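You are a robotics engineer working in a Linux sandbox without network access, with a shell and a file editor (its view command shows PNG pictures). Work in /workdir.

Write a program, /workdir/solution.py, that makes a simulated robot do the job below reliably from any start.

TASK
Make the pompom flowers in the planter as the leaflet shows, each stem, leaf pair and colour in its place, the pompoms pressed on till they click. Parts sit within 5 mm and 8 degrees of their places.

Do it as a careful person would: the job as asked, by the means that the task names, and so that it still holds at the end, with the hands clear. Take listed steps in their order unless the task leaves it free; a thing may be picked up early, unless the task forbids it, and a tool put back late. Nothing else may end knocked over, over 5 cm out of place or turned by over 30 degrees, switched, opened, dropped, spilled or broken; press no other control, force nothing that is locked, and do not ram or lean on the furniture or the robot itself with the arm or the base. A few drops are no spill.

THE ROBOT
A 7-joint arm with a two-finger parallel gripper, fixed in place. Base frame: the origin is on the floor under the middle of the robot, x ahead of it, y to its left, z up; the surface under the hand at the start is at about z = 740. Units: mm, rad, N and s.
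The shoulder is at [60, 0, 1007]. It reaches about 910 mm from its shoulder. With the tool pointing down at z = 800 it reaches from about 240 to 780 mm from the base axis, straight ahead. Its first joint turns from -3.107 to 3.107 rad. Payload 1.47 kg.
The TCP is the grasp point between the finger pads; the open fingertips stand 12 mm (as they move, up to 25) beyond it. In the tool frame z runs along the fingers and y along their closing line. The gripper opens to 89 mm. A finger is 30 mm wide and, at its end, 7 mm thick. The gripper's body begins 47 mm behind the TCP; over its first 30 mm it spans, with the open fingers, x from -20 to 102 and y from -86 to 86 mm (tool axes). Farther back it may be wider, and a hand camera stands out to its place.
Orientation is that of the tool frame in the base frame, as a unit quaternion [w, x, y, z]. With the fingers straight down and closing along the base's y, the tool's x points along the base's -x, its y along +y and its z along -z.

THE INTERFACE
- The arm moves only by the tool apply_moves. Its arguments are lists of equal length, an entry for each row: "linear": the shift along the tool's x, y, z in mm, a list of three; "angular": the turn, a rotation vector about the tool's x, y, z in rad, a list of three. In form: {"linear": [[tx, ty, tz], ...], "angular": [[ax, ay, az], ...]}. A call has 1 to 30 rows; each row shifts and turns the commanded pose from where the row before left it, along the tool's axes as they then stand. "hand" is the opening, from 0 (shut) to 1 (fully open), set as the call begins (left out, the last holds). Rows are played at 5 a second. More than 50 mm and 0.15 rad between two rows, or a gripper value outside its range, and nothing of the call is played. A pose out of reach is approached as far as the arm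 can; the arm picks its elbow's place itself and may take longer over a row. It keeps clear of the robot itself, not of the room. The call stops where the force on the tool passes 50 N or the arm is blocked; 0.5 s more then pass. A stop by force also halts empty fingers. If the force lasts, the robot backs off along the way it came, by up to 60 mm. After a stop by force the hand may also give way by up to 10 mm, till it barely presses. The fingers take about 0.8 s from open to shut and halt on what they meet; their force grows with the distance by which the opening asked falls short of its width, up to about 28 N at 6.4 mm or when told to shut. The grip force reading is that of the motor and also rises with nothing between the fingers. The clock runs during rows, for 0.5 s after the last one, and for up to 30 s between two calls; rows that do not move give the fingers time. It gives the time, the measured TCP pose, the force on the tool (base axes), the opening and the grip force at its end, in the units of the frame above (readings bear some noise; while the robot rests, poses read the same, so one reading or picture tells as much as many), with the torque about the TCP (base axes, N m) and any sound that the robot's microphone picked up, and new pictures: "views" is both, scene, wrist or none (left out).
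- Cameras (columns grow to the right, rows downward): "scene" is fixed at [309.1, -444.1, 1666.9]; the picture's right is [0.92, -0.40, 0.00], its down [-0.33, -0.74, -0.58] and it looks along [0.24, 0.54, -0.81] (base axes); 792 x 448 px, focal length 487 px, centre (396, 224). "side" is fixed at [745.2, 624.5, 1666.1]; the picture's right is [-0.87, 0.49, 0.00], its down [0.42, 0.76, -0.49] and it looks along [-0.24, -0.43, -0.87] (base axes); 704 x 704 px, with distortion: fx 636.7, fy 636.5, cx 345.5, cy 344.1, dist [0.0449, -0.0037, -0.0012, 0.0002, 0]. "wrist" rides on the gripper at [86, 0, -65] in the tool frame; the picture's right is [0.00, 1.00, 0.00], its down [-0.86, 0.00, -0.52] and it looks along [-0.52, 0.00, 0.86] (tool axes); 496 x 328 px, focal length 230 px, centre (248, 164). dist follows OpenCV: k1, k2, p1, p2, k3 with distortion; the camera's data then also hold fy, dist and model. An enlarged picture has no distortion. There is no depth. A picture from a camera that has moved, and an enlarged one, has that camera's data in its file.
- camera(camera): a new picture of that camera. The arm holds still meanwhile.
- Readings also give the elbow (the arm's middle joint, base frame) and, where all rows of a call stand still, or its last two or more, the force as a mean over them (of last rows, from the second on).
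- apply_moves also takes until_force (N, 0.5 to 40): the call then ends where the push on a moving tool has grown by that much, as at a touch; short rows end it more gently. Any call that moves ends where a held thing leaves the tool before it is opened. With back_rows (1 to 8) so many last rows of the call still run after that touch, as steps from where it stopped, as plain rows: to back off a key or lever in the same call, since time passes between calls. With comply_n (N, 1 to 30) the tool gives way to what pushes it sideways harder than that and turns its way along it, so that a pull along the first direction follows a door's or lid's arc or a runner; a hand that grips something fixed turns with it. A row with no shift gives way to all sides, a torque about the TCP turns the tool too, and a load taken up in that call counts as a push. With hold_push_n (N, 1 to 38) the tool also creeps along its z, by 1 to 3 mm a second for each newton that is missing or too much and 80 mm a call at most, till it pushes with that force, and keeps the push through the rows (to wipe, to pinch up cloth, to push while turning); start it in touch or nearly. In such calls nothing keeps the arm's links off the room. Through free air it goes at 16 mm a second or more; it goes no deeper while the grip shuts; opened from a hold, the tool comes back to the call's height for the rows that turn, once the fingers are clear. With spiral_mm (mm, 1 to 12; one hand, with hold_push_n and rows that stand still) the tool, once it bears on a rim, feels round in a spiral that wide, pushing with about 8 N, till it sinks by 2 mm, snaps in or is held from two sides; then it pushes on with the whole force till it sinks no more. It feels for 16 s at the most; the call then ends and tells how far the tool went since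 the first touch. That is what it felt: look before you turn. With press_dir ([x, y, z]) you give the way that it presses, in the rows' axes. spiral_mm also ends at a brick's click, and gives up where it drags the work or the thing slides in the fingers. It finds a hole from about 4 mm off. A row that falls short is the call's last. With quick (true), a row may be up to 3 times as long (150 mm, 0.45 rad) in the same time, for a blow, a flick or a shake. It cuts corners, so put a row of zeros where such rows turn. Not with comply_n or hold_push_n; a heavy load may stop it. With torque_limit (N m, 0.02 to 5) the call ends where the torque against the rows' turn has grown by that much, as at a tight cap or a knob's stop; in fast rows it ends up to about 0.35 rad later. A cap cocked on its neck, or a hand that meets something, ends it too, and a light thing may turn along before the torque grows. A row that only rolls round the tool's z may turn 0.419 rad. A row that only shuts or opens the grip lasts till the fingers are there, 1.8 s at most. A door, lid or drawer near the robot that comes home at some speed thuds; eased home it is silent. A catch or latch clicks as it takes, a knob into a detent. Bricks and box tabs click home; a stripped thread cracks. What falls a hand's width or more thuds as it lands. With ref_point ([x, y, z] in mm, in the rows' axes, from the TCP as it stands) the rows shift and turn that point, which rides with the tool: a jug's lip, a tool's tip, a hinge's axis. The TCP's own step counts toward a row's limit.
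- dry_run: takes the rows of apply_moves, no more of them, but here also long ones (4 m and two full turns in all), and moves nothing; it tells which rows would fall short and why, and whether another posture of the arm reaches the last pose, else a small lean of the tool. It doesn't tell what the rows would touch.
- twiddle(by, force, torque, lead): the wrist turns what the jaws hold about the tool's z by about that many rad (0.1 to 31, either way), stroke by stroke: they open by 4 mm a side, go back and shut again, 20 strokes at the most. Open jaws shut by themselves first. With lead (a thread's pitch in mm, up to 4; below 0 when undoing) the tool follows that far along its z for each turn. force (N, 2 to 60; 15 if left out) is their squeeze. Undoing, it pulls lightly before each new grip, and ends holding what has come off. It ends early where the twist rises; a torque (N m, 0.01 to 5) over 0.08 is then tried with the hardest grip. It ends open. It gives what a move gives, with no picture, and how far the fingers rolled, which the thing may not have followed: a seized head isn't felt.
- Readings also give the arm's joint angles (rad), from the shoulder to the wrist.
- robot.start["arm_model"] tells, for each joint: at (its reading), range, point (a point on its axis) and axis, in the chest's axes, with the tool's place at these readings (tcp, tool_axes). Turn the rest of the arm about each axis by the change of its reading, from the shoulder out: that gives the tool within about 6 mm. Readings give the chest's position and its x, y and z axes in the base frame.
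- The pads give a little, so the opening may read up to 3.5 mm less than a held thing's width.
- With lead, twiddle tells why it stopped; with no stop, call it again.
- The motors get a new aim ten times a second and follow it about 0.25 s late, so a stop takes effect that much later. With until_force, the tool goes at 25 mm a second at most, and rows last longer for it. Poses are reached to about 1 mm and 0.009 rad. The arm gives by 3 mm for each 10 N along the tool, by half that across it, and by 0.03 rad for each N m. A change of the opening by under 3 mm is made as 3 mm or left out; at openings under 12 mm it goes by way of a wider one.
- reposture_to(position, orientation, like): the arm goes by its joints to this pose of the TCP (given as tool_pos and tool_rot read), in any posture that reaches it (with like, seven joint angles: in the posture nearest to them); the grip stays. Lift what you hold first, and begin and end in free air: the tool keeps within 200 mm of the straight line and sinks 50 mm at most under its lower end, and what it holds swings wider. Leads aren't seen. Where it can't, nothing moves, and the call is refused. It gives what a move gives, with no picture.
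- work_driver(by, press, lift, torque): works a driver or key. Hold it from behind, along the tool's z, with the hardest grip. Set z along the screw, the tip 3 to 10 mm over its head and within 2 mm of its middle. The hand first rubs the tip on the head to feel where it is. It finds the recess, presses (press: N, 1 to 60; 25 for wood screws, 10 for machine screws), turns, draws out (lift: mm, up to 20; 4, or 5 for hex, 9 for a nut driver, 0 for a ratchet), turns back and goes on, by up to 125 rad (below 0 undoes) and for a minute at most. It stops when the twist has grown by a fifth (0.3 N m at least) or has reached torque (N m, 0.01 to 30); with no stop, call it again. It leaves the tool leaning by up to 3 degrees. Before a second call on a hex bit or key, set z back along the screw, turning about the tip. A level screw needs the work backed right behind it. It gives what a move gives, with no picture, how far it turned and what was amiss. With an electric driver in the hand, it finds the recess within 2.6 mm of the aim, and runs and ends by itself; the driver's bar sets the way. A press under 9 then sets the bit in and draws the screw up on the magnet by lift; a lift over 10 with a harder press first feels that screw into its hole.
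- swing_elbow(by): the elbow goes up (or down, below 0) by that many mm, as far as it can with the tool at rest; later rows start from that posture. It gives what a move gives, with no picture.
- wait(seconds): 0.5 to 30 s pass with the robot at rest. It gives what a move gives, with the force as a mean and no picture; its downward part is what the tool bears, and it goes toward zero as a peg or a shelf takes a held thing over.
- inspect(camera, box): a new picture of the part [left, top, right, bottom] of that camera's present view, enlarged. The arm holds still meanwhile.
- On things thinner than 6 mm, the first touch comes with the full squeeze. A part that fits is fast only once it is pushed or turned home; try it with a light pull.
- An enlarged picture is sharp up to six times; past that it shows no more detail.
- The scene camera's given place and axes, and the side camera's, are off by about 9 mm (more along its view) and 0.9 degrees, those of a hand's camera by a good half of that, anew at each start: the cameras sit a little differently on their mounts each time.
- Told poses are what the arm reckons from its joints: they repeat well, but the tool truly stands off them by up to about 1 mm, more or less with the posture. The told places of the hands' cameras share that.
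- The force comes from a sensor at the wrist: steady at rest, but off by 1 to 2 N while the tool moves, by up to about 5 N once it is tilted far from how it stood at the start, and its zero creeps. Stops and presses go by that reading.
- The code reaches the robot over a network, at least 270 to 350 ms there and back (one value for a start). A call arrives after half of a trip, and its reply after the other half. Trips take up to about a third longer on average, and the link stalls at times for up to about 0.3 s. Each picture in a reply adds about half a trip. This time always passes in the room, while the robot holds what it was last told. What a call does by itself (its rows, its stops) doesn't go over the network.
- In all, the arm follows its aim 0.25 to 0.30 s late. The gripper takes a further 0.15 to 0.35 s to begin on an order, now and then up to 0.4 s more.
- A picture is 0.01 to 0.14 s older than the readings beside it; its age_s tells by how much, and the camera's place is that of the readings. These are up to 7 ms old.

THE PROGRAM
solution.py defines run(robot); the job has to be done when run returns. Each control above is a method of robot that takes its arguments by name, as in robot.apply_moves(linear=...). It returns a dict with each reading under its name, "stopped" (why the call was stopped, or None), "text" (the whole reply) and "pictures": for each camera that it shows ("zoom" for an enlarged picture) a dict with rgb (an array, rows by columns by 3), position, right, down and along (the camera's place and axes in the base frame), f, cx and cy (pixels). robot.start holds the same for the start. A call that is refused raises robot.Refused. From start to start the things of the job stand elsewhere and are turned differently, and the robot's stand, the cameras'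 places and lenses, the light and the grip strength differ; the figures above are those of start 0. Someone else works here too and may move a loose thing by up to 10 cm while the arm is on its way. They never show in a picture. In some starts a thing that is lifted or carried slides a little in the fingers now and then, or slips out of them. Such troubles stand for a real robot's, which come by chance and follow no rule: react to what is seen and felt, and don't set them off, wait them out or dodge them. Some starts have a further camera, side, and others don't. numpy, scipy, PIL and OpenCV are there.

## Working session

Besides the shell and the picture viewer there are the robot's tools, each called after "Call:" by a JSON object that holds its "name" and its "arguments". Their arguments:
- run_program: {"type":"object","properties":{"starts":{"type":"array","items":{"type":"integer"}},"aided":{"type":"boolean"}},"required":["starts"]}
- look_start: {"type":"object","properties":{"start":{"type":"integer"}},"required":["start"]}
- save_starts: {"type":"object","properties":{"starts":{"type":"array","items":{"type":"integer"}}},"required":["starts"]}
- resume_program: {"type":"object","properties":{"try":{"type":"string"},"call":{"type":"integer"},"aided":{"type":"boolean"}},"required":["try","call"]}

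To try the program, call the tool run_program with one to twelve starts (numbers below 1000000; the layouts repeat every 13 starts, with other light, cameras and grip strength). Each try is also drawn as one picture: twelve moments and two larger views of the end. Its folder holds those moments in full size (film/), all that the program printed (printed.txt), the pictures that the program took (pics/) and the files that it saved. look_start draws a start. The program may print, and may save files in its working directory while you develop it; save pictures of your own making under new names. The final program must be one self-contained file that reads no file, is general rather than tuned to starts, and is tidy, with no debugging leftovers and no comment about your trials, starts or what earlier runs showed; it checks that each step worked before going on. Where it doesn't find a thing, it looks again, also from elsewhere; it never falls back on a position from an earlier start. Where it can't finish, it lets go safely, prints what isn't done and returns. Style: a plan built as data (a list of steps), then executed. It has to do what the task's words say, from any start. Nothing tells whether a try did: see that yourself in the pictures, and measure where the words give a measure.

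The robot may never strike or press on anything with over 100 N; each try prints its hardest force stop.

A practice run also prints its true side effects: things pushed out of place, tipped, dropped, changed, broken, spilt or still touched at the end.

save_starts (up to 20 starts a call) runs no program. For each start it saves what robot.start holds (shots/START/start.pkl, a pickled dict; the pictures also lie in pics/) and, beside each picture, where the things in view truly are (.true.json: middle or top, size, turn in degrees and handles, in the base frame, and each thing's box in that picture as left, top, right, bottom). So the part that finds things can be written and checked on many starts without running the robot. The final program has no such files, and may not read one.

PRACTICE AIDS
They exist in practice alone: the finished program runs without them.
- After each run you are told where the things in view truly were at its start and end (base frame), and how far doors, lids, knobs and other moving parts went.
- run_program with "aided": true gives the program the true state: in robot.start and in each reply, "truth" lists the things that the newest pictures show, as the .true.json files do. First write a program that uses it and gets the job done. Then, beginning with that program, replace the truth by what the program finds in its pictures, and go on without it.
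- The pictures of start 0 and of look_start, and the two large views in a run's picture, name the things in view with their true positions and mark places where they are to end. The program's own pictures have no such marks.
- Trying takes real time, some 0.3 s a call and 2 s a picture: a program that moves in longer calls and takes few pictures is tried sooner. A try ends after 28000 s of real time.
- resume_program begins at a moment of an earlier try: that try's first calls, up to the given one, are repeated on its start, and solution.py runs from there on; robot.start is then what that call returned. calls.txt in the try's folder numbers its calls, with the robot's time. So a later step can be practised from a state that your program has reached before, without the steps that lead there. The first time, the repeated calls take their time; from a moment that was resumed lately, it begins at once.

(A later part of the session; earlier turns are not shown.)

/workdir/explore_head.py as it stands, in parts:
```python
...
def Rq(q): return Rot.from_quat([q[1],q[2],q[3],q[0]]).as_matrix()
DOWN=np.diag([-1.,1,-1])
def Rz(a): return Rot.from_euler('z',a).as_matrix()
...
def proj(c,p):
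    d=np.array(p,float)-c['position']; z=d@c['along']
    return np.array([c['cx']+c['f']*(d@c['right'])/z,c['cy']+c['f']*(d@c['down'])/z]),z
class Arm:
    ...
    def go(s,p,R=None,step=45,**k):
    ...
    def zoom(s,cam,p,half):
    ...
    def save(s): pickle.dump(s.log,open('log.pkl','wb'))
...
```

Call:
{"name": "run_program", "arguments": {"starts": [8,9], "aided": true}}

```text
start 8: the program ran to its end; ended at 48 s after 33 calls; force stops 1, the hardest at 50 N; side effects: none; picture: runs/005_start8/film.png
truly, at the start (base frame, mm): wooden planter middle [552.0, 69.0, 765.0], turned -56.0 degrees; medium stem middle [549.0, 301.0, 807.0], turned -87.0 degrees; leaf pair middle [703.0, 463.0, 756.0], turned -123.0 degrees; long stem middle [716.0, 308.0, 823.0], turned -87.0 degrees; leaf pair middle [624.0, 435.0, 756.0], turned 15.0 degrees; short stem middle [660.0, 306.0, 790.0], turned -87.0 degrees; long stem middle [493.0, 298.0, 823.0], turned -87.0 degrees; leaf pair middle [582.0, 370.0, 756.0], turned 121.0 degrees; medium stem middle [605.0, 303.0, 807.0], turned -87.0 degrees; leaf pair middle [517.0, 433.0, 756.0], turned 94.0 degrees; pompom head middle [730.0, -73.0, 761.0], turned -166.0 degrees; pompom head middle [603.0, -271.0, 766.0], turned 142.0 degrees; pompom head middle [542.0, -107.0, 761.0], turned -135.0 degrees; pompom head middle [374.0, -349.0, 761.0], turned 157.0 degrees; pompom head middle [555.0, -463.0, 761.0], turned 112.0 degrees; stem board middle [602.0, 363.0, 754.0], turned -87.0 degrees
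truly, at the end (base frame, mm): wooden planter middle [552.0, 69.0, 765.0], turned -56.0 degrees; medium stem middle [549.0, 301.0, 807.0], turned -87.0 degrees; leaf pair middle [703.0, 463.0, 756.0], turned -123.0 degrees; long stem middle [716.0, 308.0, 823.0], turned -87.0 degrees; leaf pair middle [624.0, 435.0, 756.0], turned 15.0 degrees; short stem middle [660.0, 306.0, 790.0], turned -87.0 degrees; long stem middle [493.0, 298.0, 823.0], turned -87.0 degrees; leaf pair middle [582.0, 370.0, 756.0], turned 121.0 degrees; medium stem middle [605.0, 303.0, 807.0], turned -87.0 degrees; leaf pair middle [517.0, 433.0, 756.0], turned 94.0 degrees; pompom head middle [730.0, -73.0, 761.0], turned -166.0 degrees; pompom head middle [603.0, -271.0, 766.0], turned 142.0 degrees; pompom head middle [542.0, -107.0, 761.0], turned -135.0 degrees; pompom head middle [374.0, -349.0, 761.0], turned 157.0 degrees; pompom head middle [555.0, -463.0, 761.0], turned 112.0 degrees; pompom board middle [621.0, -244.0, 750.0], turned -90.0 degrees
{'name': 'pompom head', 'centre': [730.0, -73.0, 761.0], 'size': [42.0, 42.0, 41.0], 'yaw': -166.0, 'tilt': 147, 'foot_top_z': [730.0, 792.0]}
pompom head [730. -73. 761.] 147 -166.0 [42.0, 42.0, 41.0]
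pompom head [ 542. -107.  761.] 59 -135.0 [42.0, 42.0, 41.0]
pompom head [ 374. -349.  761.] 90 157.0 [42.0, 42.0, 41.0]
pompom head [ 555. -463.  761.] 59 112.0 [42.0, 42.0, 41.0]

start 9: the program ran to its end; ended at 50 s after 33 calls; force stops 1, the hardest at 142 N; side effects: none; picture: runs/005_start9/film.png
truly, at the start (base frame, mm): wooden planter middle [536.0, -3.0, 765.0], turned 152.0 degrees; medium stem middle [554.0, 206.0, 807.0], turned -87.0 degrees; leaf pair middle [557.0, 127.0, 749.0], turned -172.0 degrees; long stem middle [722.0, 216.0, 823.0], turned -87.0 degrees; leaf pair middle [640.0, 387.0, 752.0], turned -69.0 degrees; short stem middle [666.0, 213.0, 790.0], turned -87.0 degrees; long stem middle [498.0, 203.0, 823.0], turned -87.0 degrees; leaf pair middle [532.0, 369.0, 756.0], turned 95.0 degrees; medium stem middle [610.0, 210.0, 807.0], turned -87.0 degrees; leaf pair middle [732.0, 346.0, 756.0], turned -153.0 degrees; pompom head middle [517.0, -338.0, 766.0], turned -41.0 degrees; pompom head middle [574.0, -169.0, 761.0], turned 172.0 degrees; pompom head middle [632.0, -402.0, 766.0], turned -24.0 degrees; pompom head middle [791.0, -343.0, 760.0], turned -18.0 degrees; pompom head middle [501.0, -437.0, 766.0], turned 135.0 degrees; pompom board middle [565.0, -377.0, 750.0], turned -96.0 degrees
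truly, at the end (base frame, mm): wooden planter middle [536.0, -3.0, 765.0], turned 152.0 degrees; medium stem middle [585.0, 199.0, 807.0], turned -91.0 degrees; leaf pair middle [557.0, 127.0, 749.0], turned -172.0 degrees; long stem middle [752.0, 205.0, 823.0], turned -88.0 degrees; leaf pair middle [645.0, 399.0, 753.0], turned -57.0 degrees; short stem middle [696.0, 203.0, 790.0], turned -89.0 degrees; long stem middle [528.0, 197.0, 824.0], turned -99.0 degrees; leaf pair middle [566.0, 359.0, 756.0], turned 94.0 degrees; medium stem middle [640.0, 201.0, 807.0], turned -91.0 degrees; leaf pair middle [766.0, 334.0, 756.0], turned -155.0 degrees; pompom head middle [517.0, -338.0, 766.0], turned -41.0 degrees; pompom head middle [574.0, -169.0, 761.0], turned 172.0 degrees; pompom head middle [632.0, -402.0, 766.0], turned -24.0 degrees; pompom head middle [791.0, -343.0, 760.0], turned -18.0 degrees; pompom head middle [501.0, -437.0, 766.0], turned 135.0 degrees; stem board middle [638.0, 261.0, 754.0], turned -88.0 degrees
{'name': 'pompom head', 'centre': [517.0, -338.0, 766.0], 'size': [42.0, 42.0, 41.0], 'yaw': -41.0, 'tilt': 0, 'foot_top_z': [746.0, 787.0]}
pompom head [ 574. -169.  761.] 90 172.0 [42.0, 42.0, 41.0]
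pompom head [ 791. -343.  760.] 180 -18.0 [42.0, 42.0, 41.0]
leaf pair [557. 127. 749.] 139 -172.0 [68.0, 17.0, 21.0]
leaf pair [640. 387. 752.] 28 -69.0 [68.0, 17.0, 21.0]
```

```bash
cd /workdir; ls runs/005_start8; cat > mont.py <<'EOF'
import sys,glob
from PIL import Image
def mont(fs,out,cols=3,w=None):
    ims=[Image.open(f).convert('RGB') if isinstance(f,str) else Image.fromarray(f) for f in fs]
    if w: ims=[i.resize((w,int(i.height*w/i.width)),Image.LANCZOS) for i in ims]
    a=max(i.width for i in ims);b=max(i.height for i in ims)
    W=Image.new('RGB',(a*cols,b*((len(ims)+cols-1)//cols)))
    for k,i in enumerate(ims): W.paste(i,(a*(k%cols),b*(k//cols)))
    W.save(out)
if __name__=='__main__':
    mont(sys.argv[4:],sys.argv[1],int(sys.argv[2]),int(sys.argv[3]))
EOF
python3 mont.py v/a.png 3 0 runs/005_start8/pics/*zoom.png; python3 mont.py v/b.png 3 0 runs/005_start9/pics/*zoom.png
```

```text
calls.txt
film
film.png
log.pkl
pics
printed.txt
solution.py
```

View /workdir/v/a.png

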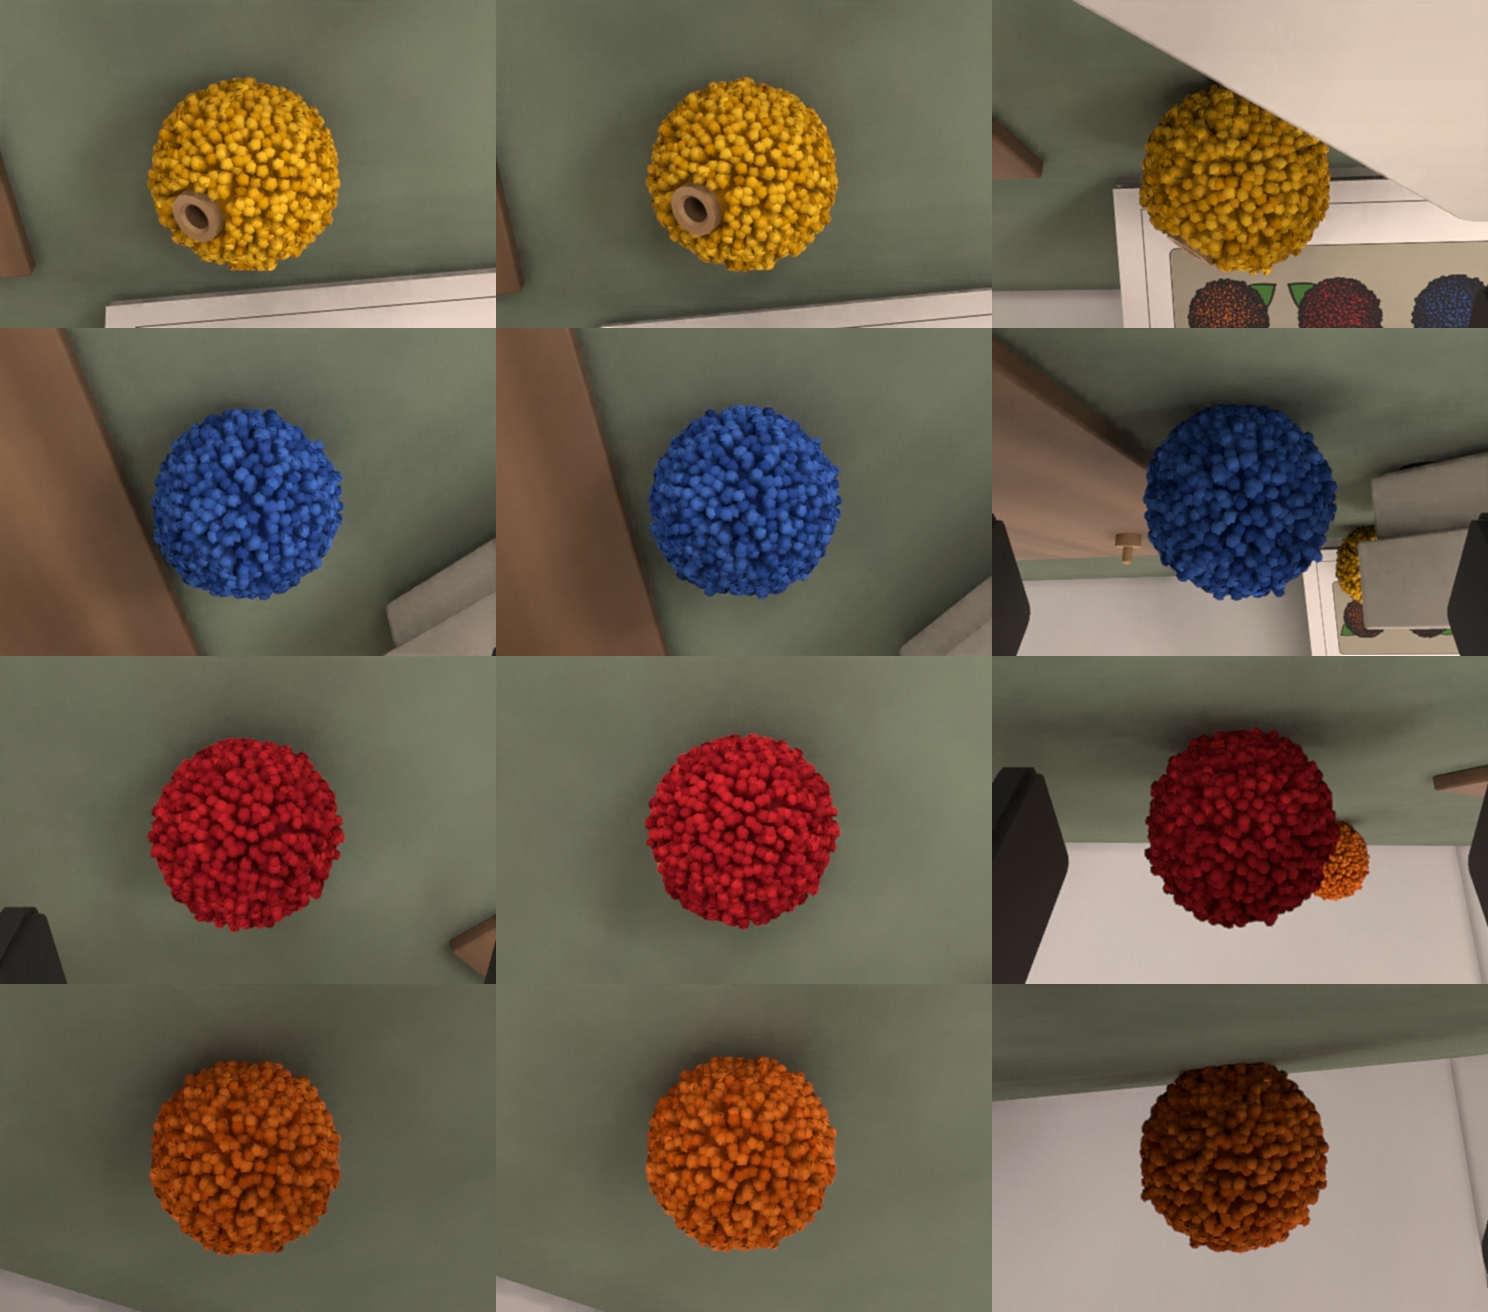

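View /workdir/v/b.png

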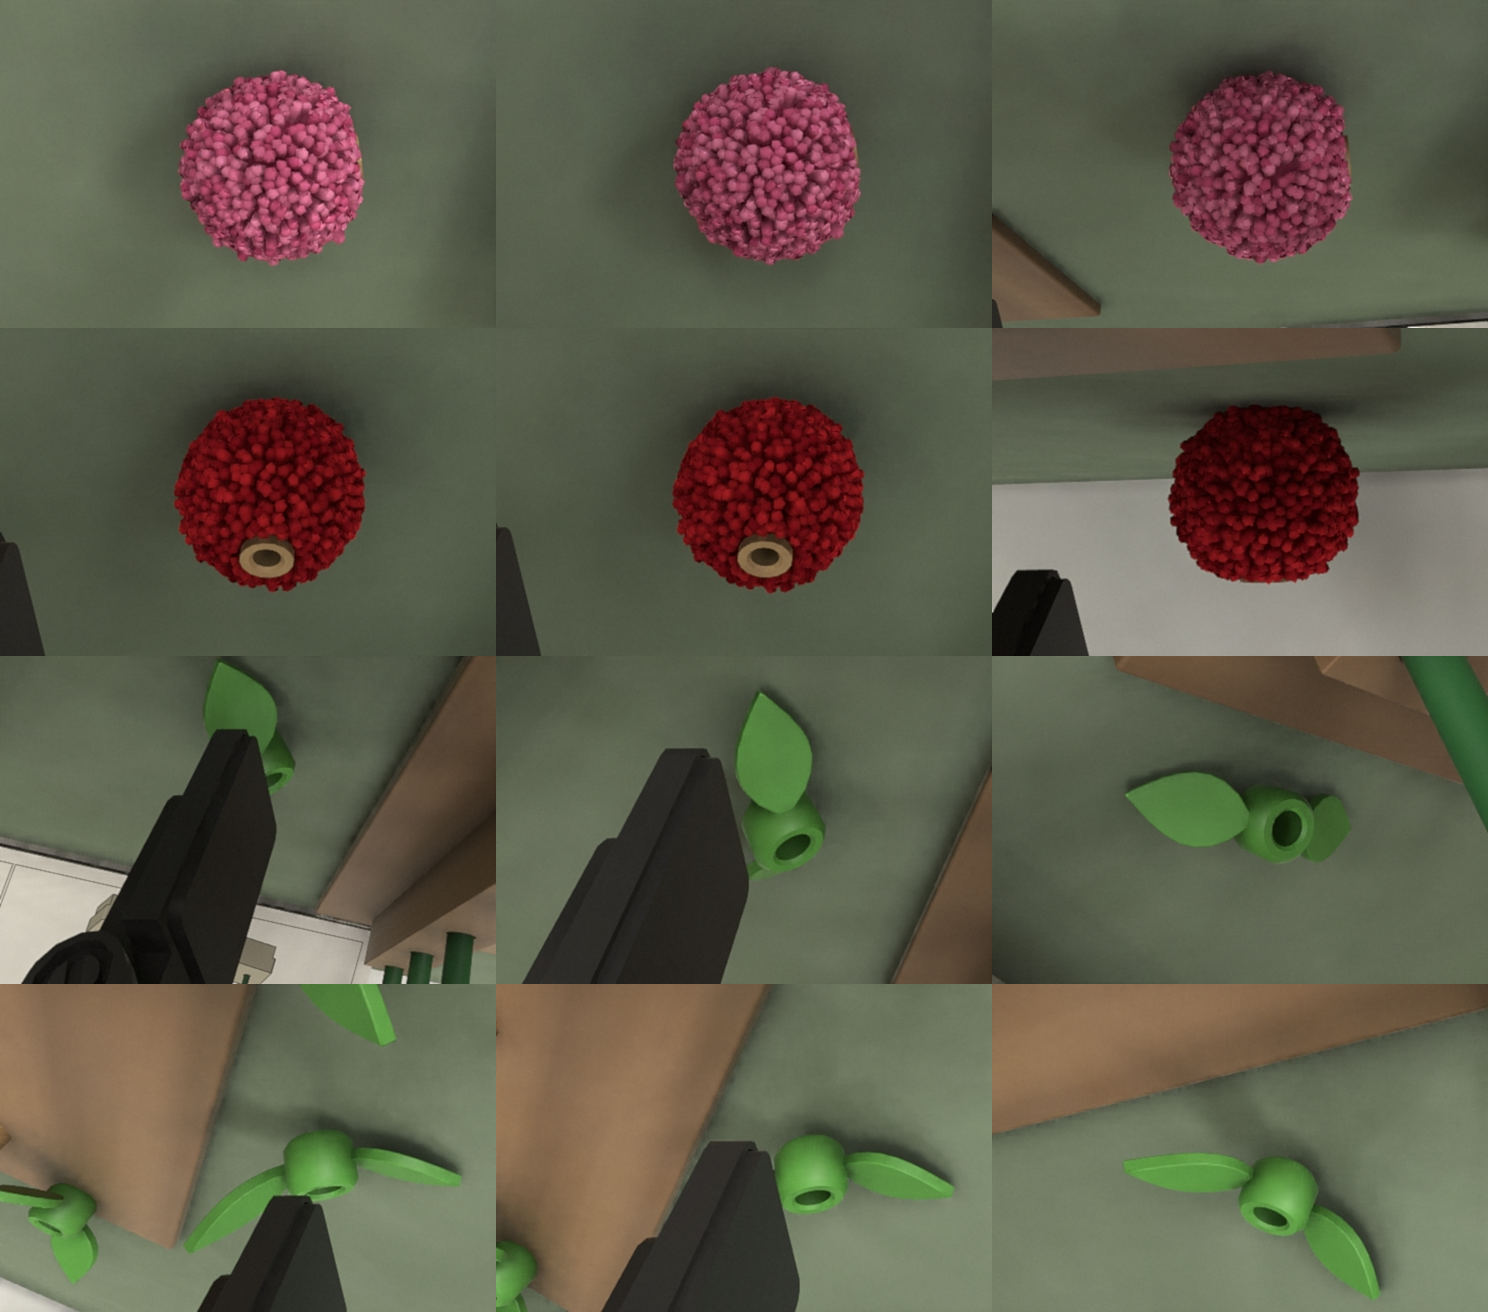

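```bash
cd /workdir; cat runs/004_start22/pics/000_scene.json; cat shots/9/pics/000_scene.json; cat explore_head.py > solution.py; cat >> solution.py <<'EOF'
def run(robot):
    a=Arm(robot)
    C=robot.start['pictures']['scene']['position']
    P=np.array([500,30,950.])
    v=P+[0,-40,60]-C;v/=np.linalg.norm(v)
    z=np.array([0,0,-1.]);z-=v*(z@v);z/=np.linalg.norm(z)
    x=np.cross(v,z)
    R=np.c_[x,v,z]
    if R[0,0]>0: R=np.c_[-x,-v,z]
    a.go(P+[0,0,50],R); r=a.go(P,R)
    print(r['text'])
    a.zoom('scene',P+R@[30,0,-110],150)
    a.zoom('scene',P+R@[30,0,-30],70)
    s=1 if r['joint angles'][6]<0 else -1
    R=R@Rz(s*np.pi/2)
    r=a.go(P,R)
    print(r['text'])
    a.zoom('scene',P+R@[0,0,-110],150)
    for h in (1,0.6,0.3,0.0):
        r=a.go(P,R,hand=h,views='wrist');r=a.go(P,R);print(r['opening'],r['gripper_force'])
        a.zoom('scene',P+R@[0,0,-30],70)
    a.save()
EOF
```

```text
{"position": [144.4, -397.4, 1674.7], "right": [0.6087, -0.7934, 0.0], "down": [-0.651, -0.4994, -0.5716], "along": [0.4535, 0.3479, -0.8205], "f": 481.2, "cx": 396.0, "cy": 224.0, "age_s": 0.049}{"position": [380.2, 749.9, 1404.3], "right": [-0.9723, -0.2336, 0.0], "down": [-0.1506, 0.6269, -0.7644], "along": [0.1786, -0.7432, -0.6448], "f": 506.7, "cx": 396.0, "cy": 224.0, "age_s": 0.077}
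```

Call:
{"name": "run_program", "arguments": {"starts": [9], "aided": true}}

```text
start 9: the program ran to its end; ended at 21 s after 18 calls; force stops 0; side effects: none; picture: runs/006_start9/film.png
truly, at the start (base frame, mm): wooden planter middle [536.0, -3.0, 765.0], turned 152.0 degrees; medium stem middle [554.0, 206.0, 807.0], turned -87.0 degrees; leaf pair middle [557.0, 127.0, 749.0], turned -172.0 degrees; long stem middle [722.0, 216.0, 823.0], turned -87.0 degrees; leaf pair middle [640.0, 387.0, 752.0], turned -69.0 degrees; short stem middle [666.0, 213.0, 790.0], turned -87.0 degrees; long stem middle [498.0, 203.0, 823.0], turned -87.0 degrees; leaf pair middle [532.0, 369.0, 756.0], turned 95.0 degrees; medium stem middle [610.0, 210.0, 807.0], turned -87.0 degrees; leaf pair middle [732.0, 346.0, 756.0], turned -153.0 degrees; pompom head middle [517.0, -338.0, 766.0], turned -41.0 degrees; pompom head middle [574.0, -169.0, 761.0], turned 172.0 degrees; pompom head middle [632.0, -402.0, 766.0], turned -24.0 degrees; pompom head middle [791.0, -343.0, 760.0], turned -18.0 degrees; pompom head middle [501.0, -437.0, 766.0], turned 135.0 degrees; pompom board middle [565.0, -377.0, 750.0], turned -96.0 degrees
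truly, at the end (base frame, mm): wooden planter middle [536.0, -3.0, 765.0], turned 152.0 degrees; medium stem middle [554.0, 206.0, 807.0], turned -87.0 degrees; leaf pair middle [557.0, 127.0, 749.0], turned -172.0 degrees; long stem middle [722.0, 216.0, 823.0], turned -87.0 degrees; leaf pair middle [640.0, 387.0, 752.0], turned -69.0 degrees; short stem middle [666.0, 213.0, 790.0], turned -87.0 degrees; long stem middle [498.0, 203.0, 823.0], turned -87.0 degrees; leaf pair middle [532.0, 369.0, 756.0], turned 95.0 degrees; medium stem middle [610.0, 210.0, 807.0], turned -87.0 degrees; leaf pair middle [732.0, 346.0, 756.0], turned -153.0 degrees; pompom head middle [517.0, -338.0, 766.0], turned -41.0 degrees; pompom head middle [574.0, -169.0, 761.0], turned 172.0 degrees; pompom head middle [632.0, -402.0, 766.0], turned -24.0 degrees; pompom head middle [791.0, -343.0, 760.0], turned -18.0 degrees; pompom head middle [501.0, -437.0, 766.0], turned 135.0 degrees; stem board middle [606.0, 270.0, 754.0], turned -87.0 degrees
t: 3.0
tool_pos: [499.9, 29.8, 949.8]
tool_rot: [-0.018, -0.076, 0.969, 0.234]
wrist_force: [0.3, -0.2, 0.5]
wrist_torque: [-0.02, 0.03, 0.02]
opening: 88.9
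gripper_force: 0.0
joint angles: [1.696, -1.342, -1.306, 2.058, -0.831, 1.456, -2.632]
elbow: [145.9, -273.9, 1087.0]
joints allow a turn about the tool's z of: [6.283, -0.524]
chest position: [-0.2, 0.1, 1007.0]
chest axes: [[1.0, 0.0, 0.0], [0.0, 1.0, 0.0], [0.0, 0.0, 1.0]]
t: 7.4
tool_pos: [499.7, 29.6, 950.2]
tool_rot: [-0.178, 0.631, 0.739, 0.152]
wrist_force: [0.2, -0.5, 0.4]
wrist_torque: [0.04, 0.02, 0.01]
opening: 88.9
gripper_force: 0.0
joint angles: [1.609, -0.983, -1.421, 2.093, -0.527, 1.243, -1.29]
elbow: [121.1, -236.8, 1176.0]
joints allow a turn about the tool's z of: [5.061, -2.094]
chest position: [-0.2, 0.1, 1007.0]
chest axes: [[1.0, 0.0, 0.0], [0.0, 1.0, 0.0], [0.0, 0.0, 1.0]]
88.9 0.0
52.8 0.1
27.0 0.2
0.0 22.2
```

```bash
cd /workdir; cat > t1.py <<'EOF'
import pickle,numpy as np,cv2
exec(open('explore_head.py').read())
from mont import mont
L=pickle.load(open('runs/006_start9/log.pkl','rb'))
out=[]
for k,(p,q,c) in enumerate(L):
    im=c['rgb'].copy();R=Rq(q);p=np.array(p)
    im=(255*(im/255.)**0.6).astype(np.uint8)
    ax=0 if k<2 else 1
    big=k in(0,2);st=50 if big else 20
    for a in range(-200,201,st):
        e=np.zeros(3);e[ax]=a
        u,_=proj(c,p+R@(e+[0,0,-300]));v,_=proj(c,p+R@(e+[0,0,40]))
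        cv2.line(im,tuple(u.astype(int)),tuple(v.astype(int)),(255,0,0) if a==0 else (0,120,255),1)
    for z in range(-300,41,st):
        e=np.zeros(3);e[ax]=200
        u,_=proj(c,p+R@(e+[0,0,z]));v,_=proj(c,p+R@(-e+[0,0,z]))
        cv2.line(im,tuple(u.astype(int)),tuple(v.astype(int)),(255,0,0) if z==0 else (0,120,255),1)
    out.append(im)
mont(out[:2]+out[2:4]+out[5:7],'v/a.png',2)
EOF
python3 t1.py
```

```text
(no output)
```

View /workdir/v/a.png

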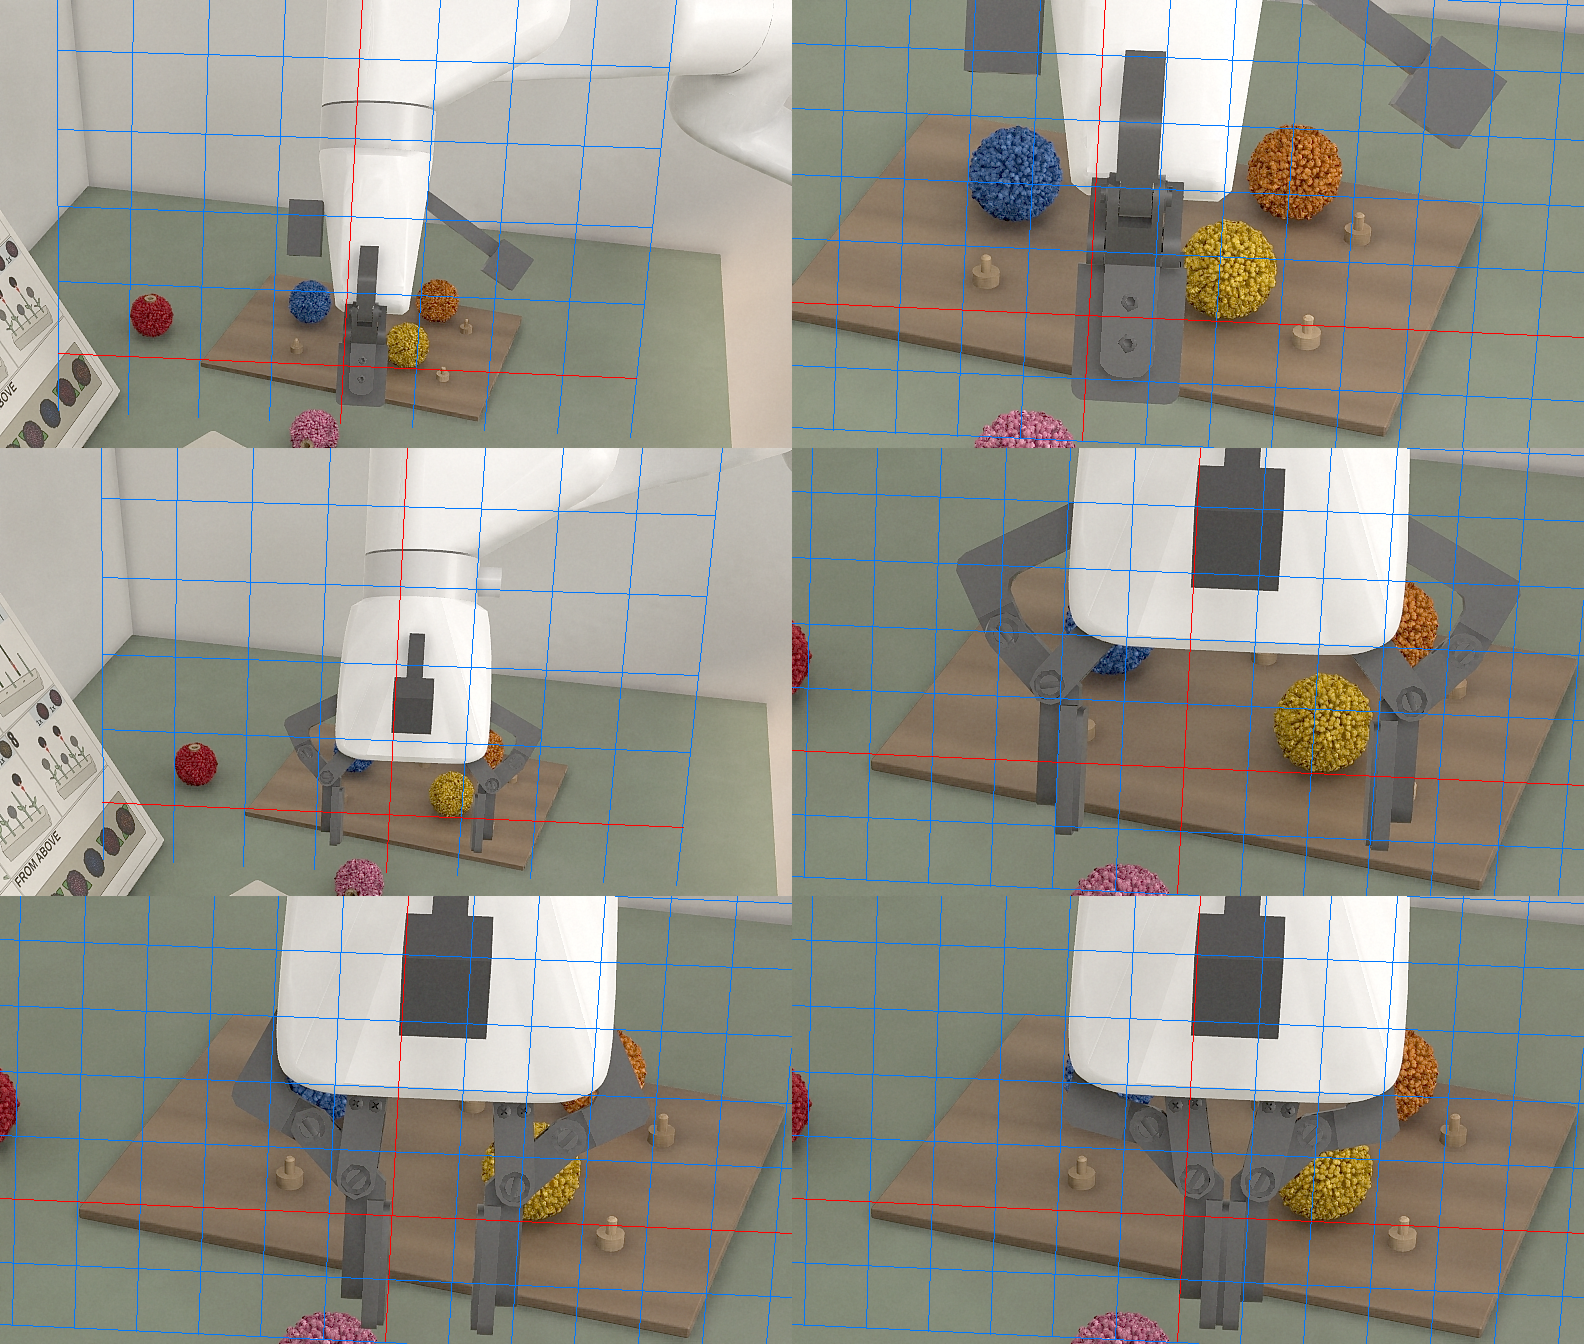

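```bash
cd /workdir; cat explore_head.py > solution.py; cat >> solution.py <<'EOF'
def run(robot):
    np.set_printoptions(precision=2,suppress=True,linewidth=150)
    a=Arm(robot)
    def show(r,tag=''):
        print(tag,np.array(r['tool_pos'])-a.p, 1000*Rot.from_matrix(Rq(r['tool_rot'])@a.R.T).as_rotvec(), r['t'])
    r=a.go([450,0,1000]);show(r);print([k for k in r])
    R=Rz(1.5)@DOWN
    for k in range(2):
        show(a.go([600,-200,900],R)); show(a.go([500,0,950],Rz(2.5)@DOWN)); 
    show(a.go(a.p),'still');show(a.go(a.p),'still')
    for d in ([.3,0,0],[.3,0,0],[-.3,0,0],[-.3,0,0],[0,.5,0],[0,-.5,0],[0,0,-.5],[0,0,-10]):
        show(a.go(a.p+d),str(d))
    print(robot.dry_run(linear=[[0,0,10],[-500,0,0]],angular=[[0,0,0],[0,0,0]]))
    print(robot.dry_run(linear=[[0,0,10]],angular=[[0,0,0]]))
    r=robot.reposture_to(position=[500,100,1000],orientation=[0,1,0,0],like=[0.2,0,0,1.9,0,1.2,0.2]);print(r['text'])
    r=robot.apply_moves(linear=[[0,-40,0]]*10,angular=[[0,0,0]]*10);print(r['tool_pos'],r['joint angles'])
    r=robot.apply_moves(linear=[[0,0,0]]*6,angular=[[0.12,0,0]]*6);print(r['tool_pos'],r['joint angles'])
    r=robot.apply_moves(linear=[[0,0,0]]*12,angular=[[-0.12,0,0]]*12);print(r['tool_pos'],r['joint angles'])
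    r=robot.apply_moves(linear=[[0,0,0]]*6,angular=[[0.12,0,0]]*6);print(r['tool_pos'],r['joint angles'])
    r=robot.apply_moves(linear=[[0,40,0]]*10,angular=[[0,0,0]]*10);print(r['tool_pos'],r['joint angles'])
EOF
```

```text
(no output)
```

Call:
{"name": "run_program", "arguments": {"starts": [9]}}

```text
start 9: the program ran to its end; ended at 43 s after 23 calls; force stops 1, the hardest at 65 N; side effects: flowers stem3 is still touched; picture: runs/007_start9/film.png
truly, at the start (base frame, mm): wooden planter middle [536.0, -3.0, 765.0], turned 152.0 degrees; medium stem middle [554.0, 206.0, 807.0], turned -87.0 degrees; leaf pair middle [557.0, 127.0, 749.0], turned -172.0 degrees; long stem middle [722.0, 216.0, 823.0], turned -87.0 degrees; leaf pair middle [640.0, 387.0, 752.0], turned -69.0 degrees; short stem middle [666.0, 213.0, 790.0], turned -87.0 degrees; long stem middle [498.0, 203.0, 823.0], turned -87.0 degrees; leaf pair middle [532.0, 369.0, 756.0], turned 95.0 degrees; medium stem middle [610.0, 210.0, 807.0], turned -87.0 degrees; leaf pair middle [732.0, 346.0, 756.0], turned -153.0 degrees; pompom head middle [517.0, -338.0, 766.0], turned -41.0 degrees; pompom head middle [574.0, -169.0, 761.0], turned 172.0 degrees; pompom head middle [632.0, -402.0, 766.0], turned -24.0 degrees; pompom head middle [791.0, -343.0, 760.0], turned -18.0 degrees; pompom head middle [501.0, -437.0, 766.0], turned 135.0 degrees; pompom board middle [565.0, -377.0, 750.0], turned -96.0 degrees
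truly, at the end (base frame, mm): wooden planter middle [536.0, -5.0, 765.0], turned 153.0 degrees; medium stem middle [555.0, 135.0, 807.0], turned -67.0 degrees; leaf pair middle [571.0, 79.0, 749.0], turned -154.0 degrees; long stem middle [710.0, 200.0, 823.0], turned -67.0 degrees; leaf pair middle [640.0, 381.0, 750.0], turned -79.0 degrees; short stem middle [658.0, 179.0, 791.0], turned -67.0 degrees; long stem middle [502.0, 111.0, 824.0], turned -56.0 degrees; leaf pair middle [499.0, 363.0, 749.0], turned 65.0 degrees; medium stem middle [607.0, 157.0, 807.0], turned -65.0 degrees; leaf pair middle [677.0, 326.0, 756.0], turned -133.0 degrees; pompom head middle [517.0, -338.0, 766.0], turned -41.0 degrees; pompom head middle [574.0, -169.0, 761.0], turned 172.0 degrees; pompom head middle [632.0, -402.0, 766.0], turned -24.0 degrees; pompom head middle [791.0, -343.0, 760.0], turned -18.0 degrees; pompom head middle [501.0, -437.0, 766.0], turned 135.0 degrees; stem board middle [583.0, 212.0, 754.0], turned -67.0 degrees
tool_rot', 'wrist_force', 'wrist_torque', 'opening', 'gripper_force', 'joint angles', 'elbow', "joints allow a turn about the tool's z of", 'chest position', 'chest axes', 'pictures']
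 [-85.3 113.2  56. ] [   2.81   -3.02 -852.7 ] 3.5
 [ 15.5 -83.1   6. ] [   -2.93     5.85 -1840.05] 4.7
 [-304.    73.6    7.2] [    3.16    -3.39 -1841.81] 7.2
 [ 15.2 -84.5   6.9] [   -2.93     5.85 -1846.37] 10.7
still [ 15.6 -83.1   6.6] [   -2.93     5.85 -1846.37] 12.6
still [ 15.5 -83.3   6.6] [   -2.2      8.05 -1846.37] 13.8
[0.3, 0, 0] [ 15.1 -83.5   6.7] [   -2.2      8.05 -1846.37] 14.9
[0.3, 0, 0] [ 14.8 -84.2   6.2] [   -2.2      8.05 -1846.37] 16.0
[-0.3, 0, 0] [ 15.1 -84.1   6.1] [   -2.93     5.85 -1846.37] 17.2
[-0.3, 0, 0] [ 15.4 -83.8   6.1] [   -2.2      8.05 -1844.48] 18.3
[0, 0.5, 0] [ 15.3 -84.9   6.1] [   -2.93     5.85 -1844.48] 19.4
[0, -0.5, 0] [ 15.4 -83.9   5.9] [   -5.13     6.58 -1844.48] 20.6
[0, 0, -0.5] [ 15.4 -84.    6.6] [   -2.2      8.05 -1846.37] 21.8
[0, 0, -10] [ 15.5 -83.4   7.6] [   -4.4      8.78 -1846.37] 23.7
{'stopped': None, 'text': 'would fall short: row 1, 2 (row 1: joint 7 at its end (1 is at the shoulder); short by 9.0 mm and 0.0 rad; no clear posture reaches the last pose from here)', 'would fall short': 'row 1, 2 (row 1: joint 7 at its end (1 is at the shoulder); short by 9.0 mm and 0.0 rad; no clear posture reaches the last pose from here)', 'pictures': {}}
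{'stopped': None, 'text': 'would fall short: row 1 (row 1: joint 7 at its end (1 is at the shoulder); short by 9.0 mm and 0.0 rad; another posture of the arm reaches the last pose)', 'would fall short': 'row 1 (row 1: joint 7 at its end (1 is at the shoulder); short by 9.0 mm and 0.0 rad; another posture of the arm reaches the last pose)', 'pictures': {}}
t: 30.1
tool_pos: [499.2, 100.3, 999.8]
tool_rot: [0.0, 1.0, 0.002, -0.002]
wrist_force: [0.0, -0.2, 0.1]
wrist_torque: [0.02, 0.0, 0.01]
opening: 88.9
gripper_force: 0.1
joint angles: [0.288, -0.08, -0.061, 2.035, -0.005, 1.19, 0.225]
elbow: [88.2, 4.8, 1303.2]
chest position: [-0.2, 0.1, 1007.0]
chest axes: [[1.0, 0.0, 0.0], [0.0, 1.0, 0.0], [0.0, 0.0, 1.0]]
[500.0, 499.2, 1000.6] [0.742, 0.81, 0.244, 0.778, -0.175, 1.571, 0.915]
[499.5, 500.6, 1000.6] [0.244, 0.396, 0.572, 1.73, 0.536, 0.632, 0.358]
[499.2, 499.0, 999.8] [0.806, 0.962, 0.218, 0.496, -0.22, 1.744, 0.906]
[498.9, 498.9, 999.6] [0.377, 0.384, 0.422, 1.684, 0.496, 0.705, 0.417]
[498.3, 233.7, 796.9] [-0.082, 0.356, 0.414, 2.253, 0.97, 0.581, -0.545]
```

```bash
cd /workdir; head -3 runs/007_start9/printed.txt | cut -c1-400; python3 - <<'EOF'
import pickle,numpy as np
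exec(open('explore_head.py').read())
np.set_printoptions(precision=2,suppress=True,linewidth=150)
L=pickle.load(open('runs/005_start8/log.pkl','rb'))
for (p,q,c) in L[::3]: print(p)
import scipy,cv2;print(np.__version__,scipy.__version__,cv2.__version__)
EOF
```

```text
 [-0.7  0.4  0.1] [-4. -2.  0.] 1.4
['stopped', 'text', 't', 'tool_pos', 'tool_rot', 'wrist_force', 'wrist_torque', 'opening', 'gripper_force', 'joint angles', 'elbow', "joints allow a turn about the tool's z of", 'chest position', 'chest axes', 'pictures']
 [-85.3 113.2  56. ] [   2.81   -3.02 -852.7 ] 3.5
[730.2, -73.1, 851.1]
[549.7, -108.0, 819.4]
[382.6, -350.0, 802.7]
[508.6, -428.6, 821.1]
2.3.5 1.16.1 4.12.0
```

```bash
mkdir -p /workdir/src; cd /workdir/src; cat > p1_geometry.py <<'EOF'
"""Builds the pompom flowers of the leaflet in the planter.

Everything is found with the hand camera, which is first calibrated on the planter's holes.
Units are mm, rad and N; poses are 4 x 4 matrices in the base frame unless said otherwise.
"""
from dataclasses import dataclass, field

import cv2
import numpy as np
from scipy import ndimage
from scipy.optimize import least_squares
from scipy.spatial.transform import Rotation

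# ---------------------------------------------------------------- geometry

X, Y, UP = np.eye(3)
DEG = np.pi / 180


def unit(v):
    v = np.asarray(v, float)
    return v / np.linalg.norm(v, axis=-1, keepdims=True)


def norm(v):
    return np.linalg.norm(v, axis=-1)


def turn(rotvec):
    return Rotation.from_rotvec(rotvec).as_matrix()


def rotvec(R):
    return Rotation.from_matrix(R).as_rotvec()


def angle_between(a, b):
    return np.arccos(np.clip(np.sum(unit(a) * unit(b), axis=-1), -1, 1))


def wrap(angle, period=2 * np.pi):
    return (angle + period / 2) % period - period / 2


def heading(angle):
    angle = np.asarray(angle, float)
    return np.stack([np.cos(angle), np.sin(angle), 0 * angle], axis=-1)


def azimuth(v):
    v = np.asarray(v, float)
    return np.arctan2(v[..., 1], v[..., 0])


def pose(R=np.eye(3), p=(0, 0, 0)):
    R, p = np.asarray(R, float), np.asarray(p, float)
    T = np.zeros(np.broadcast_shapes(R.shape[:-2], p.shape[:-1]) + (4, 4))
    T[..., :3, :3], T[..., :3, 3], T[..., 3, 3] = R, p, 1
    return T


def inv(T):
    return np.linalg.inv(T)


def apply(T, points):
    """Points (n x 3, or one) carried by one pose or by each of several."""
    points = np.asarray(points, float)
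    if points.ndim == 1:
        return T[..., :3, :3] @ points + T[..., :3, 3]
    return points @ np.swapaxes(T[..., :3, :3], -1, -2) + T[..., None, :3, 3]


def shifted(T, by):
    T = T.copy()
    T[..., :3, 3] += by
    return T


def nudged(T, step):
    """T shifted by step[:3] and turned about its own origin by step[3:], both in outer axes."""
    return pose(turn(step[3:6]) @ T[:3, :3], T[:3, 3] + step[:3])


def swing(a, b):
    """The least turn that takes direction a to direction b."""
    axis = np.cross(unit(a), unit(b))
    if norm(axis) < 1e-9:
        axis = np.cross(a, X if abs(unit(a)[0]) < 0.9 else Y)
    return turn(unit(axis) * angle_between(a, b))


def between(A, B, count):
    """count poses on the straight way from A (left out) to B."""
    s = np.arange(1, count + 1)[:, None] / count
    R = A[:3, :3] @ turn(s * rotvec(A[:3, :3].T @ B[:3, :3]))
    return pose(R, A[:3, 3] + s * (B[:3, 3] - A[:3, 3]))


def hand_down(spin, lean=(0, 0, 0)):
    """Tool axes with the fingers down and the camera's side towards azimuth spin, then leant."""
    return turn(lean) @ turn(np.multiply.outer(spin, UP)) @ np.diag([1.0, -1.0, -1.0])


class Trouble(Exception):
    """An attempt went wrong; the text says how."""


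# ---------------------------------------------------------------- the arm's kinematics

class Kinematics:
    """Forward and inverse kinematics, for many postures at once."""

    def __init__(self, start):
        model = start["arm_model"]
        self.at = np.array(model["at"])
        self.points = np.array(model["point"]) + start["chest position"]
        self.axes = unit(model["axis"])
        axes = Rotation.from_matrix(np.array(model["tool_axes"]).T).as_matrix()
        self.tool = pose(axes, np.add(model["tcp"], start["chest position"]))
        self.shoulder = self.points[0]
        # Postures are kept off the joints' ends, the stretched elbow and the straight wrist.
        self.low = np.array([-2.4, -1.7, -1.6, 0.52, -2.0, 0.22, -2.8])
        self.high = np.array([2.4, 1.75, 1.6, 2.85, 2.0, 2.75, 2.8])

    def forward(self, q):
        """Tool poses, and each joint's point and axis."""
        q = np.atleast_2d(q)
        T = pose(p=np.zeros((len(q), 3)))
        points, axes = [], []
        for j in range(7):
            points.append(apply(T, self.points[j]))
            axes.append(T[:, :3, :3] @ self.axes[j])
            R = turn(np.outer(q[:, j] - self.at[j], self.axes[j]))
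            T = T @ pose(R, self.points[j] - R @ self.points[j])
        return T @ self.tool, np.stack(points, 1), np.stack(axes, 1)

    def inverse(self, targets, seed=None):
        """Elbow-up postures for the target poses, and which of them are good."""
        targets = targets.reshape(-1, 4, 4)
        if seed is None:
            bearing = azimuth(apply(targets, [0, 0, -200]) - self.shoulder)
            q = np.tile([0, 0.3, 0, 1.6, 0, 1.25, 0.0], (len(targets), 1))
            upright = targets[:, :3, 0] - targets[:, :3, 2] * (
                targets[:, 2, 0] / (targets[:, 2, 2] - 1.001))[:, None]
            q[:, 0], q[:, 6] = bearing, wrap(bearing - azimuth(upright))
        else:
            q = np.broadcast_to(seed, (len(targets), 7)).copy()
        for _ in range(22):
            T, points, axes = self.forward(q)
            miss = np.hstack([(targets[:, :3, 3] - T[:, :3, 3]) / 300,
                              rotvec(targets[:, :3, :3] @ np.swapaxes(T[:, :3, :3], 1, 2))])
            J = np.concatenate([np.cross(axes, T[:, None, :3, 3] - points) / 300, axes], 2)
            J_t, J = J, np.swapaxes(J, 1, 2)
            rest = np.zeros_like(q)
            rest[:, 2] = -0.3 * q[:, 2]
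            rhs = miss[..., None] - J @ rest[..., None]
            step = (J_t @ np.linalg.solve(J @ J_t + 1e-3 * np.eye(6), rhs))[..., 0] + rest
            q += step / np.maximum(1, np.abs(step).max(1, keepdims=True) / 0.4)
            q[:, 3] = np.maximum(q[:, 3], 0.45)
        if seed is None:
            q[:, 6] = wrap(q[:, 6])
        return q, (norm(miss) < 0.004) & self.allowed(q)

    def allowed(self, q):
        return np.all((q > self.low) & (q < self.high), axis=-1)

    def balls(self, q):
        """Centres and radii of balls that cover the wrist and the forearm."""
        _, points, axes = self.forward(q)
        elbow, wrist, flange = points[:, 3], points[:, 5], points[:, 6]
        knuckle = flange - 90 * axes[:, 6]
        centres = [flange - 40 * axes[:, 6], knuckle, wrist, (wrist + knuckle) / 2]
        centres += [wrist + s * (elbow - wrist) for s in (0.2, 0.4, 0.6, 0.8, 1.0)]
        return np.stack(centres, 1), np.array([50, 60, 80, 80, 75, 75, 80, 90, 100.0])


# ---------------------------------------------------------------- shapes, for keeping clear

FULL_OPEN = 89.0


def fingertip(opening):
    """How far the fingertips stand beyond the TCP at an opening."""
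    return np.sqrt(55.0 ** 2 - (35.5 - (FULL_OPEN - opening) / 2) ** 2) - 30.0


def grid(xs, ys, zs, radius):
    return np.stack(np.meshgrid(xs, ys, zs, [radius]), -1).reshape(-1, 4)


def finger_balls(opening):
    """Balls (x, y, z, radius; tool frame) over both fingers."""
    y, tip = opening / 2, fingertip(opening)
    across = np.linspace(-14.5, 14.5, 7)
    one = np.vstack([grid(across, [y + 1, y + 6], [tip - 1], 1),
                     grid(across, [y + 3.5], tip - np.array([6, 12, 19, 26, 33]), 3.5),
                     grid([-5, 5], [y + 8], tip - np.array([12, 20, 28, 36]), 4.5)])
    return np.vstack([one, one * [1, -1, 1, 1]])


def body_balls(opening):
    """Balls over the fingers' links, the gripper's body and the camera, with some room to spare."""
    y, tip = opening / 2, fingertip(opening)
    link = np.vstack([grid([-8, 8], [y + 8], [tip - 43], 11), grid([-7, 7], [y + 24], [tip - 58], 13),
                      grid([0], [y + 33], [tip - 73], 16), grid([0], [y + 18], [tip - 90], 16)])
    return np.vstack([
        link, link * [1, -1, 1, 1],
        grid([-12, 0, 12], np.linspace(-42, 42, 7), [-57], 14),
        grid([-10, 10], np.linspace(-36, 36, 5), [-80], 22),
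        grid([-7, 7], [-26, 0, 26], [-108, -138], 34), grid([0], [0], [-175], 58),
        grid([-41], [0], [-96, -113], 22),
        [[89, 0, -72, 24], [70, 0, -92, 14], [55, 0, -108, 14]]])


def hand_balls(opening):
    return np.vstack([finger_balls(opening), body_balls(opening)])


@dataclass
class Solid:
    """A box with rounded edges: a ball, a rod or a slab, by its sizes."""
    pose: np.ndarray
    half: tuple
    radius: float = 0.0

    def distance(self, points):
        outside = np.abs((points - self.pose[:3, 3]) @ self.pose[:3, :3]) - self.half
        return norm(np.maximum(outside, 0)) + np.minimum(outside.max(-1), 0) - self.radius


def clearance(poses, balls, solids, enough=30.0):
    """For each pose, the least gap (up to enough) between the balls that ride on it and the solids."""
    poses = poses.reshape(-1, 4, 4)
    gaps = np.full(len(poses), enough)
    middle = (balls[:, :3].min(0) + balls[:, :3].max(0)) / 2
    extent = (norm(balls[:, :3] - middle) + balls[:, 3]).max()
    centres, middles = apply(poses, balls[:, :3]), apply(poses, middle)
    for solid in solids:
        near = solid.distance(middles) < extent + gaps
        if near.any():
            gaps[near] = np.minimum(gaps[near], (solid.distance(centres[near]) - balls[:, 3]).min(1))
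    return gaps
EOF
cd /workdir; cat > t3.py <<'EOF'
exec(open('src/p1_geometry.py').read())
import pickle,time
np.set_printoptions(precision=3,suppress=True,linewidth=150)
d=pickle.load(open('shots/9/start.pkl','rb'))
K=Kinematics(d)
print(K.forward(np.array([0.742, 0.81, 0.244, 0.778, -0.175, 1.571, 0.915]))[0])
for r in (300,400,500,600,700,750,780,820,860,900):
    row=[]
    for lean in (-60,-45,-30,0,15,30,45,60):
        T=pose(hand_down(np.arange(-180,180,15)*DEG,[0,-lean*DEG,0]),[r,0,765])
        t=time.time();q,ok=K.inverse(T);row.append(int(ok.sum()))
    side=[]
    for lean in (30,45,60,75):
        T=pose(hand_down(np.arange(-180,180,15)*DEG,[lean*DEG,0,0]),[r,0,765])
        q,ok=K.inverse(T);side.append(int(ok.sum()))
    print(r,row,side)
T=pose(hand_down(np.linspace(-3,3,1000)),[600,0,800]);t=time.time();q,ok=K.inverse(T);print(time.time()-t,q[::200])
EOF
python3 t3.py
```

```text
[[[   1.      -0.002   -0.002  499.862]
  [  -0.002   -1.      -0.001  498.984]
  [  -0.002    0.001   -1.    1000.853]
  [   0.       0.       0.       1.   ]]]
300 [21, 21, 21, 0, 0, 0, 0, 0] [0, 21, 21, 22]
400 [21, 21, 21, 21, 0, 0, 0, 0] [22, 22, 21, 21]
500 [21, 21, 21, 21, 0, 0, 0, 0] [21, 21, 21, 22]
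600 [0, 0, 21, 21, 21, 0, 0, 0] [22, 21, 22, 21]
700 [0, 0, 0, 21, 21, 0, 0, 0] [21, 22, 22, 22]
750 [0, 0, 0, 21, 21, 0, 0, 0] [22, 21, 0, 0]
780 [0, 0, 0, 21, 21, 0, 0, 0] [0, 0, 0, 0]
820 [0, 0, 0, 0, 21, 21, 0, 0] [0, 0, 0, 0]
860 [0, 0, 0, 0, 0, 21, 0, 0] [0, 0, 0, 0]
900 [0, 0, 0, 0, 0, 0, 0, 0] [0, 0, 0, 0]
0.07573556900024414 [[-0.     0.455  0.     1.946  0.     0.741  3.   ]
 [-0.     0.455  0.     1.946  0.     0.741  1.799]
 [-0.     0.455  0.     1.945  0.     0.741  0.598]
 [ 0.     0.455  0.     1.945  0.     0.741 -0.603]
 [ 0.     0.455  0.     1.946  0.     0.741 -1.805]]
```

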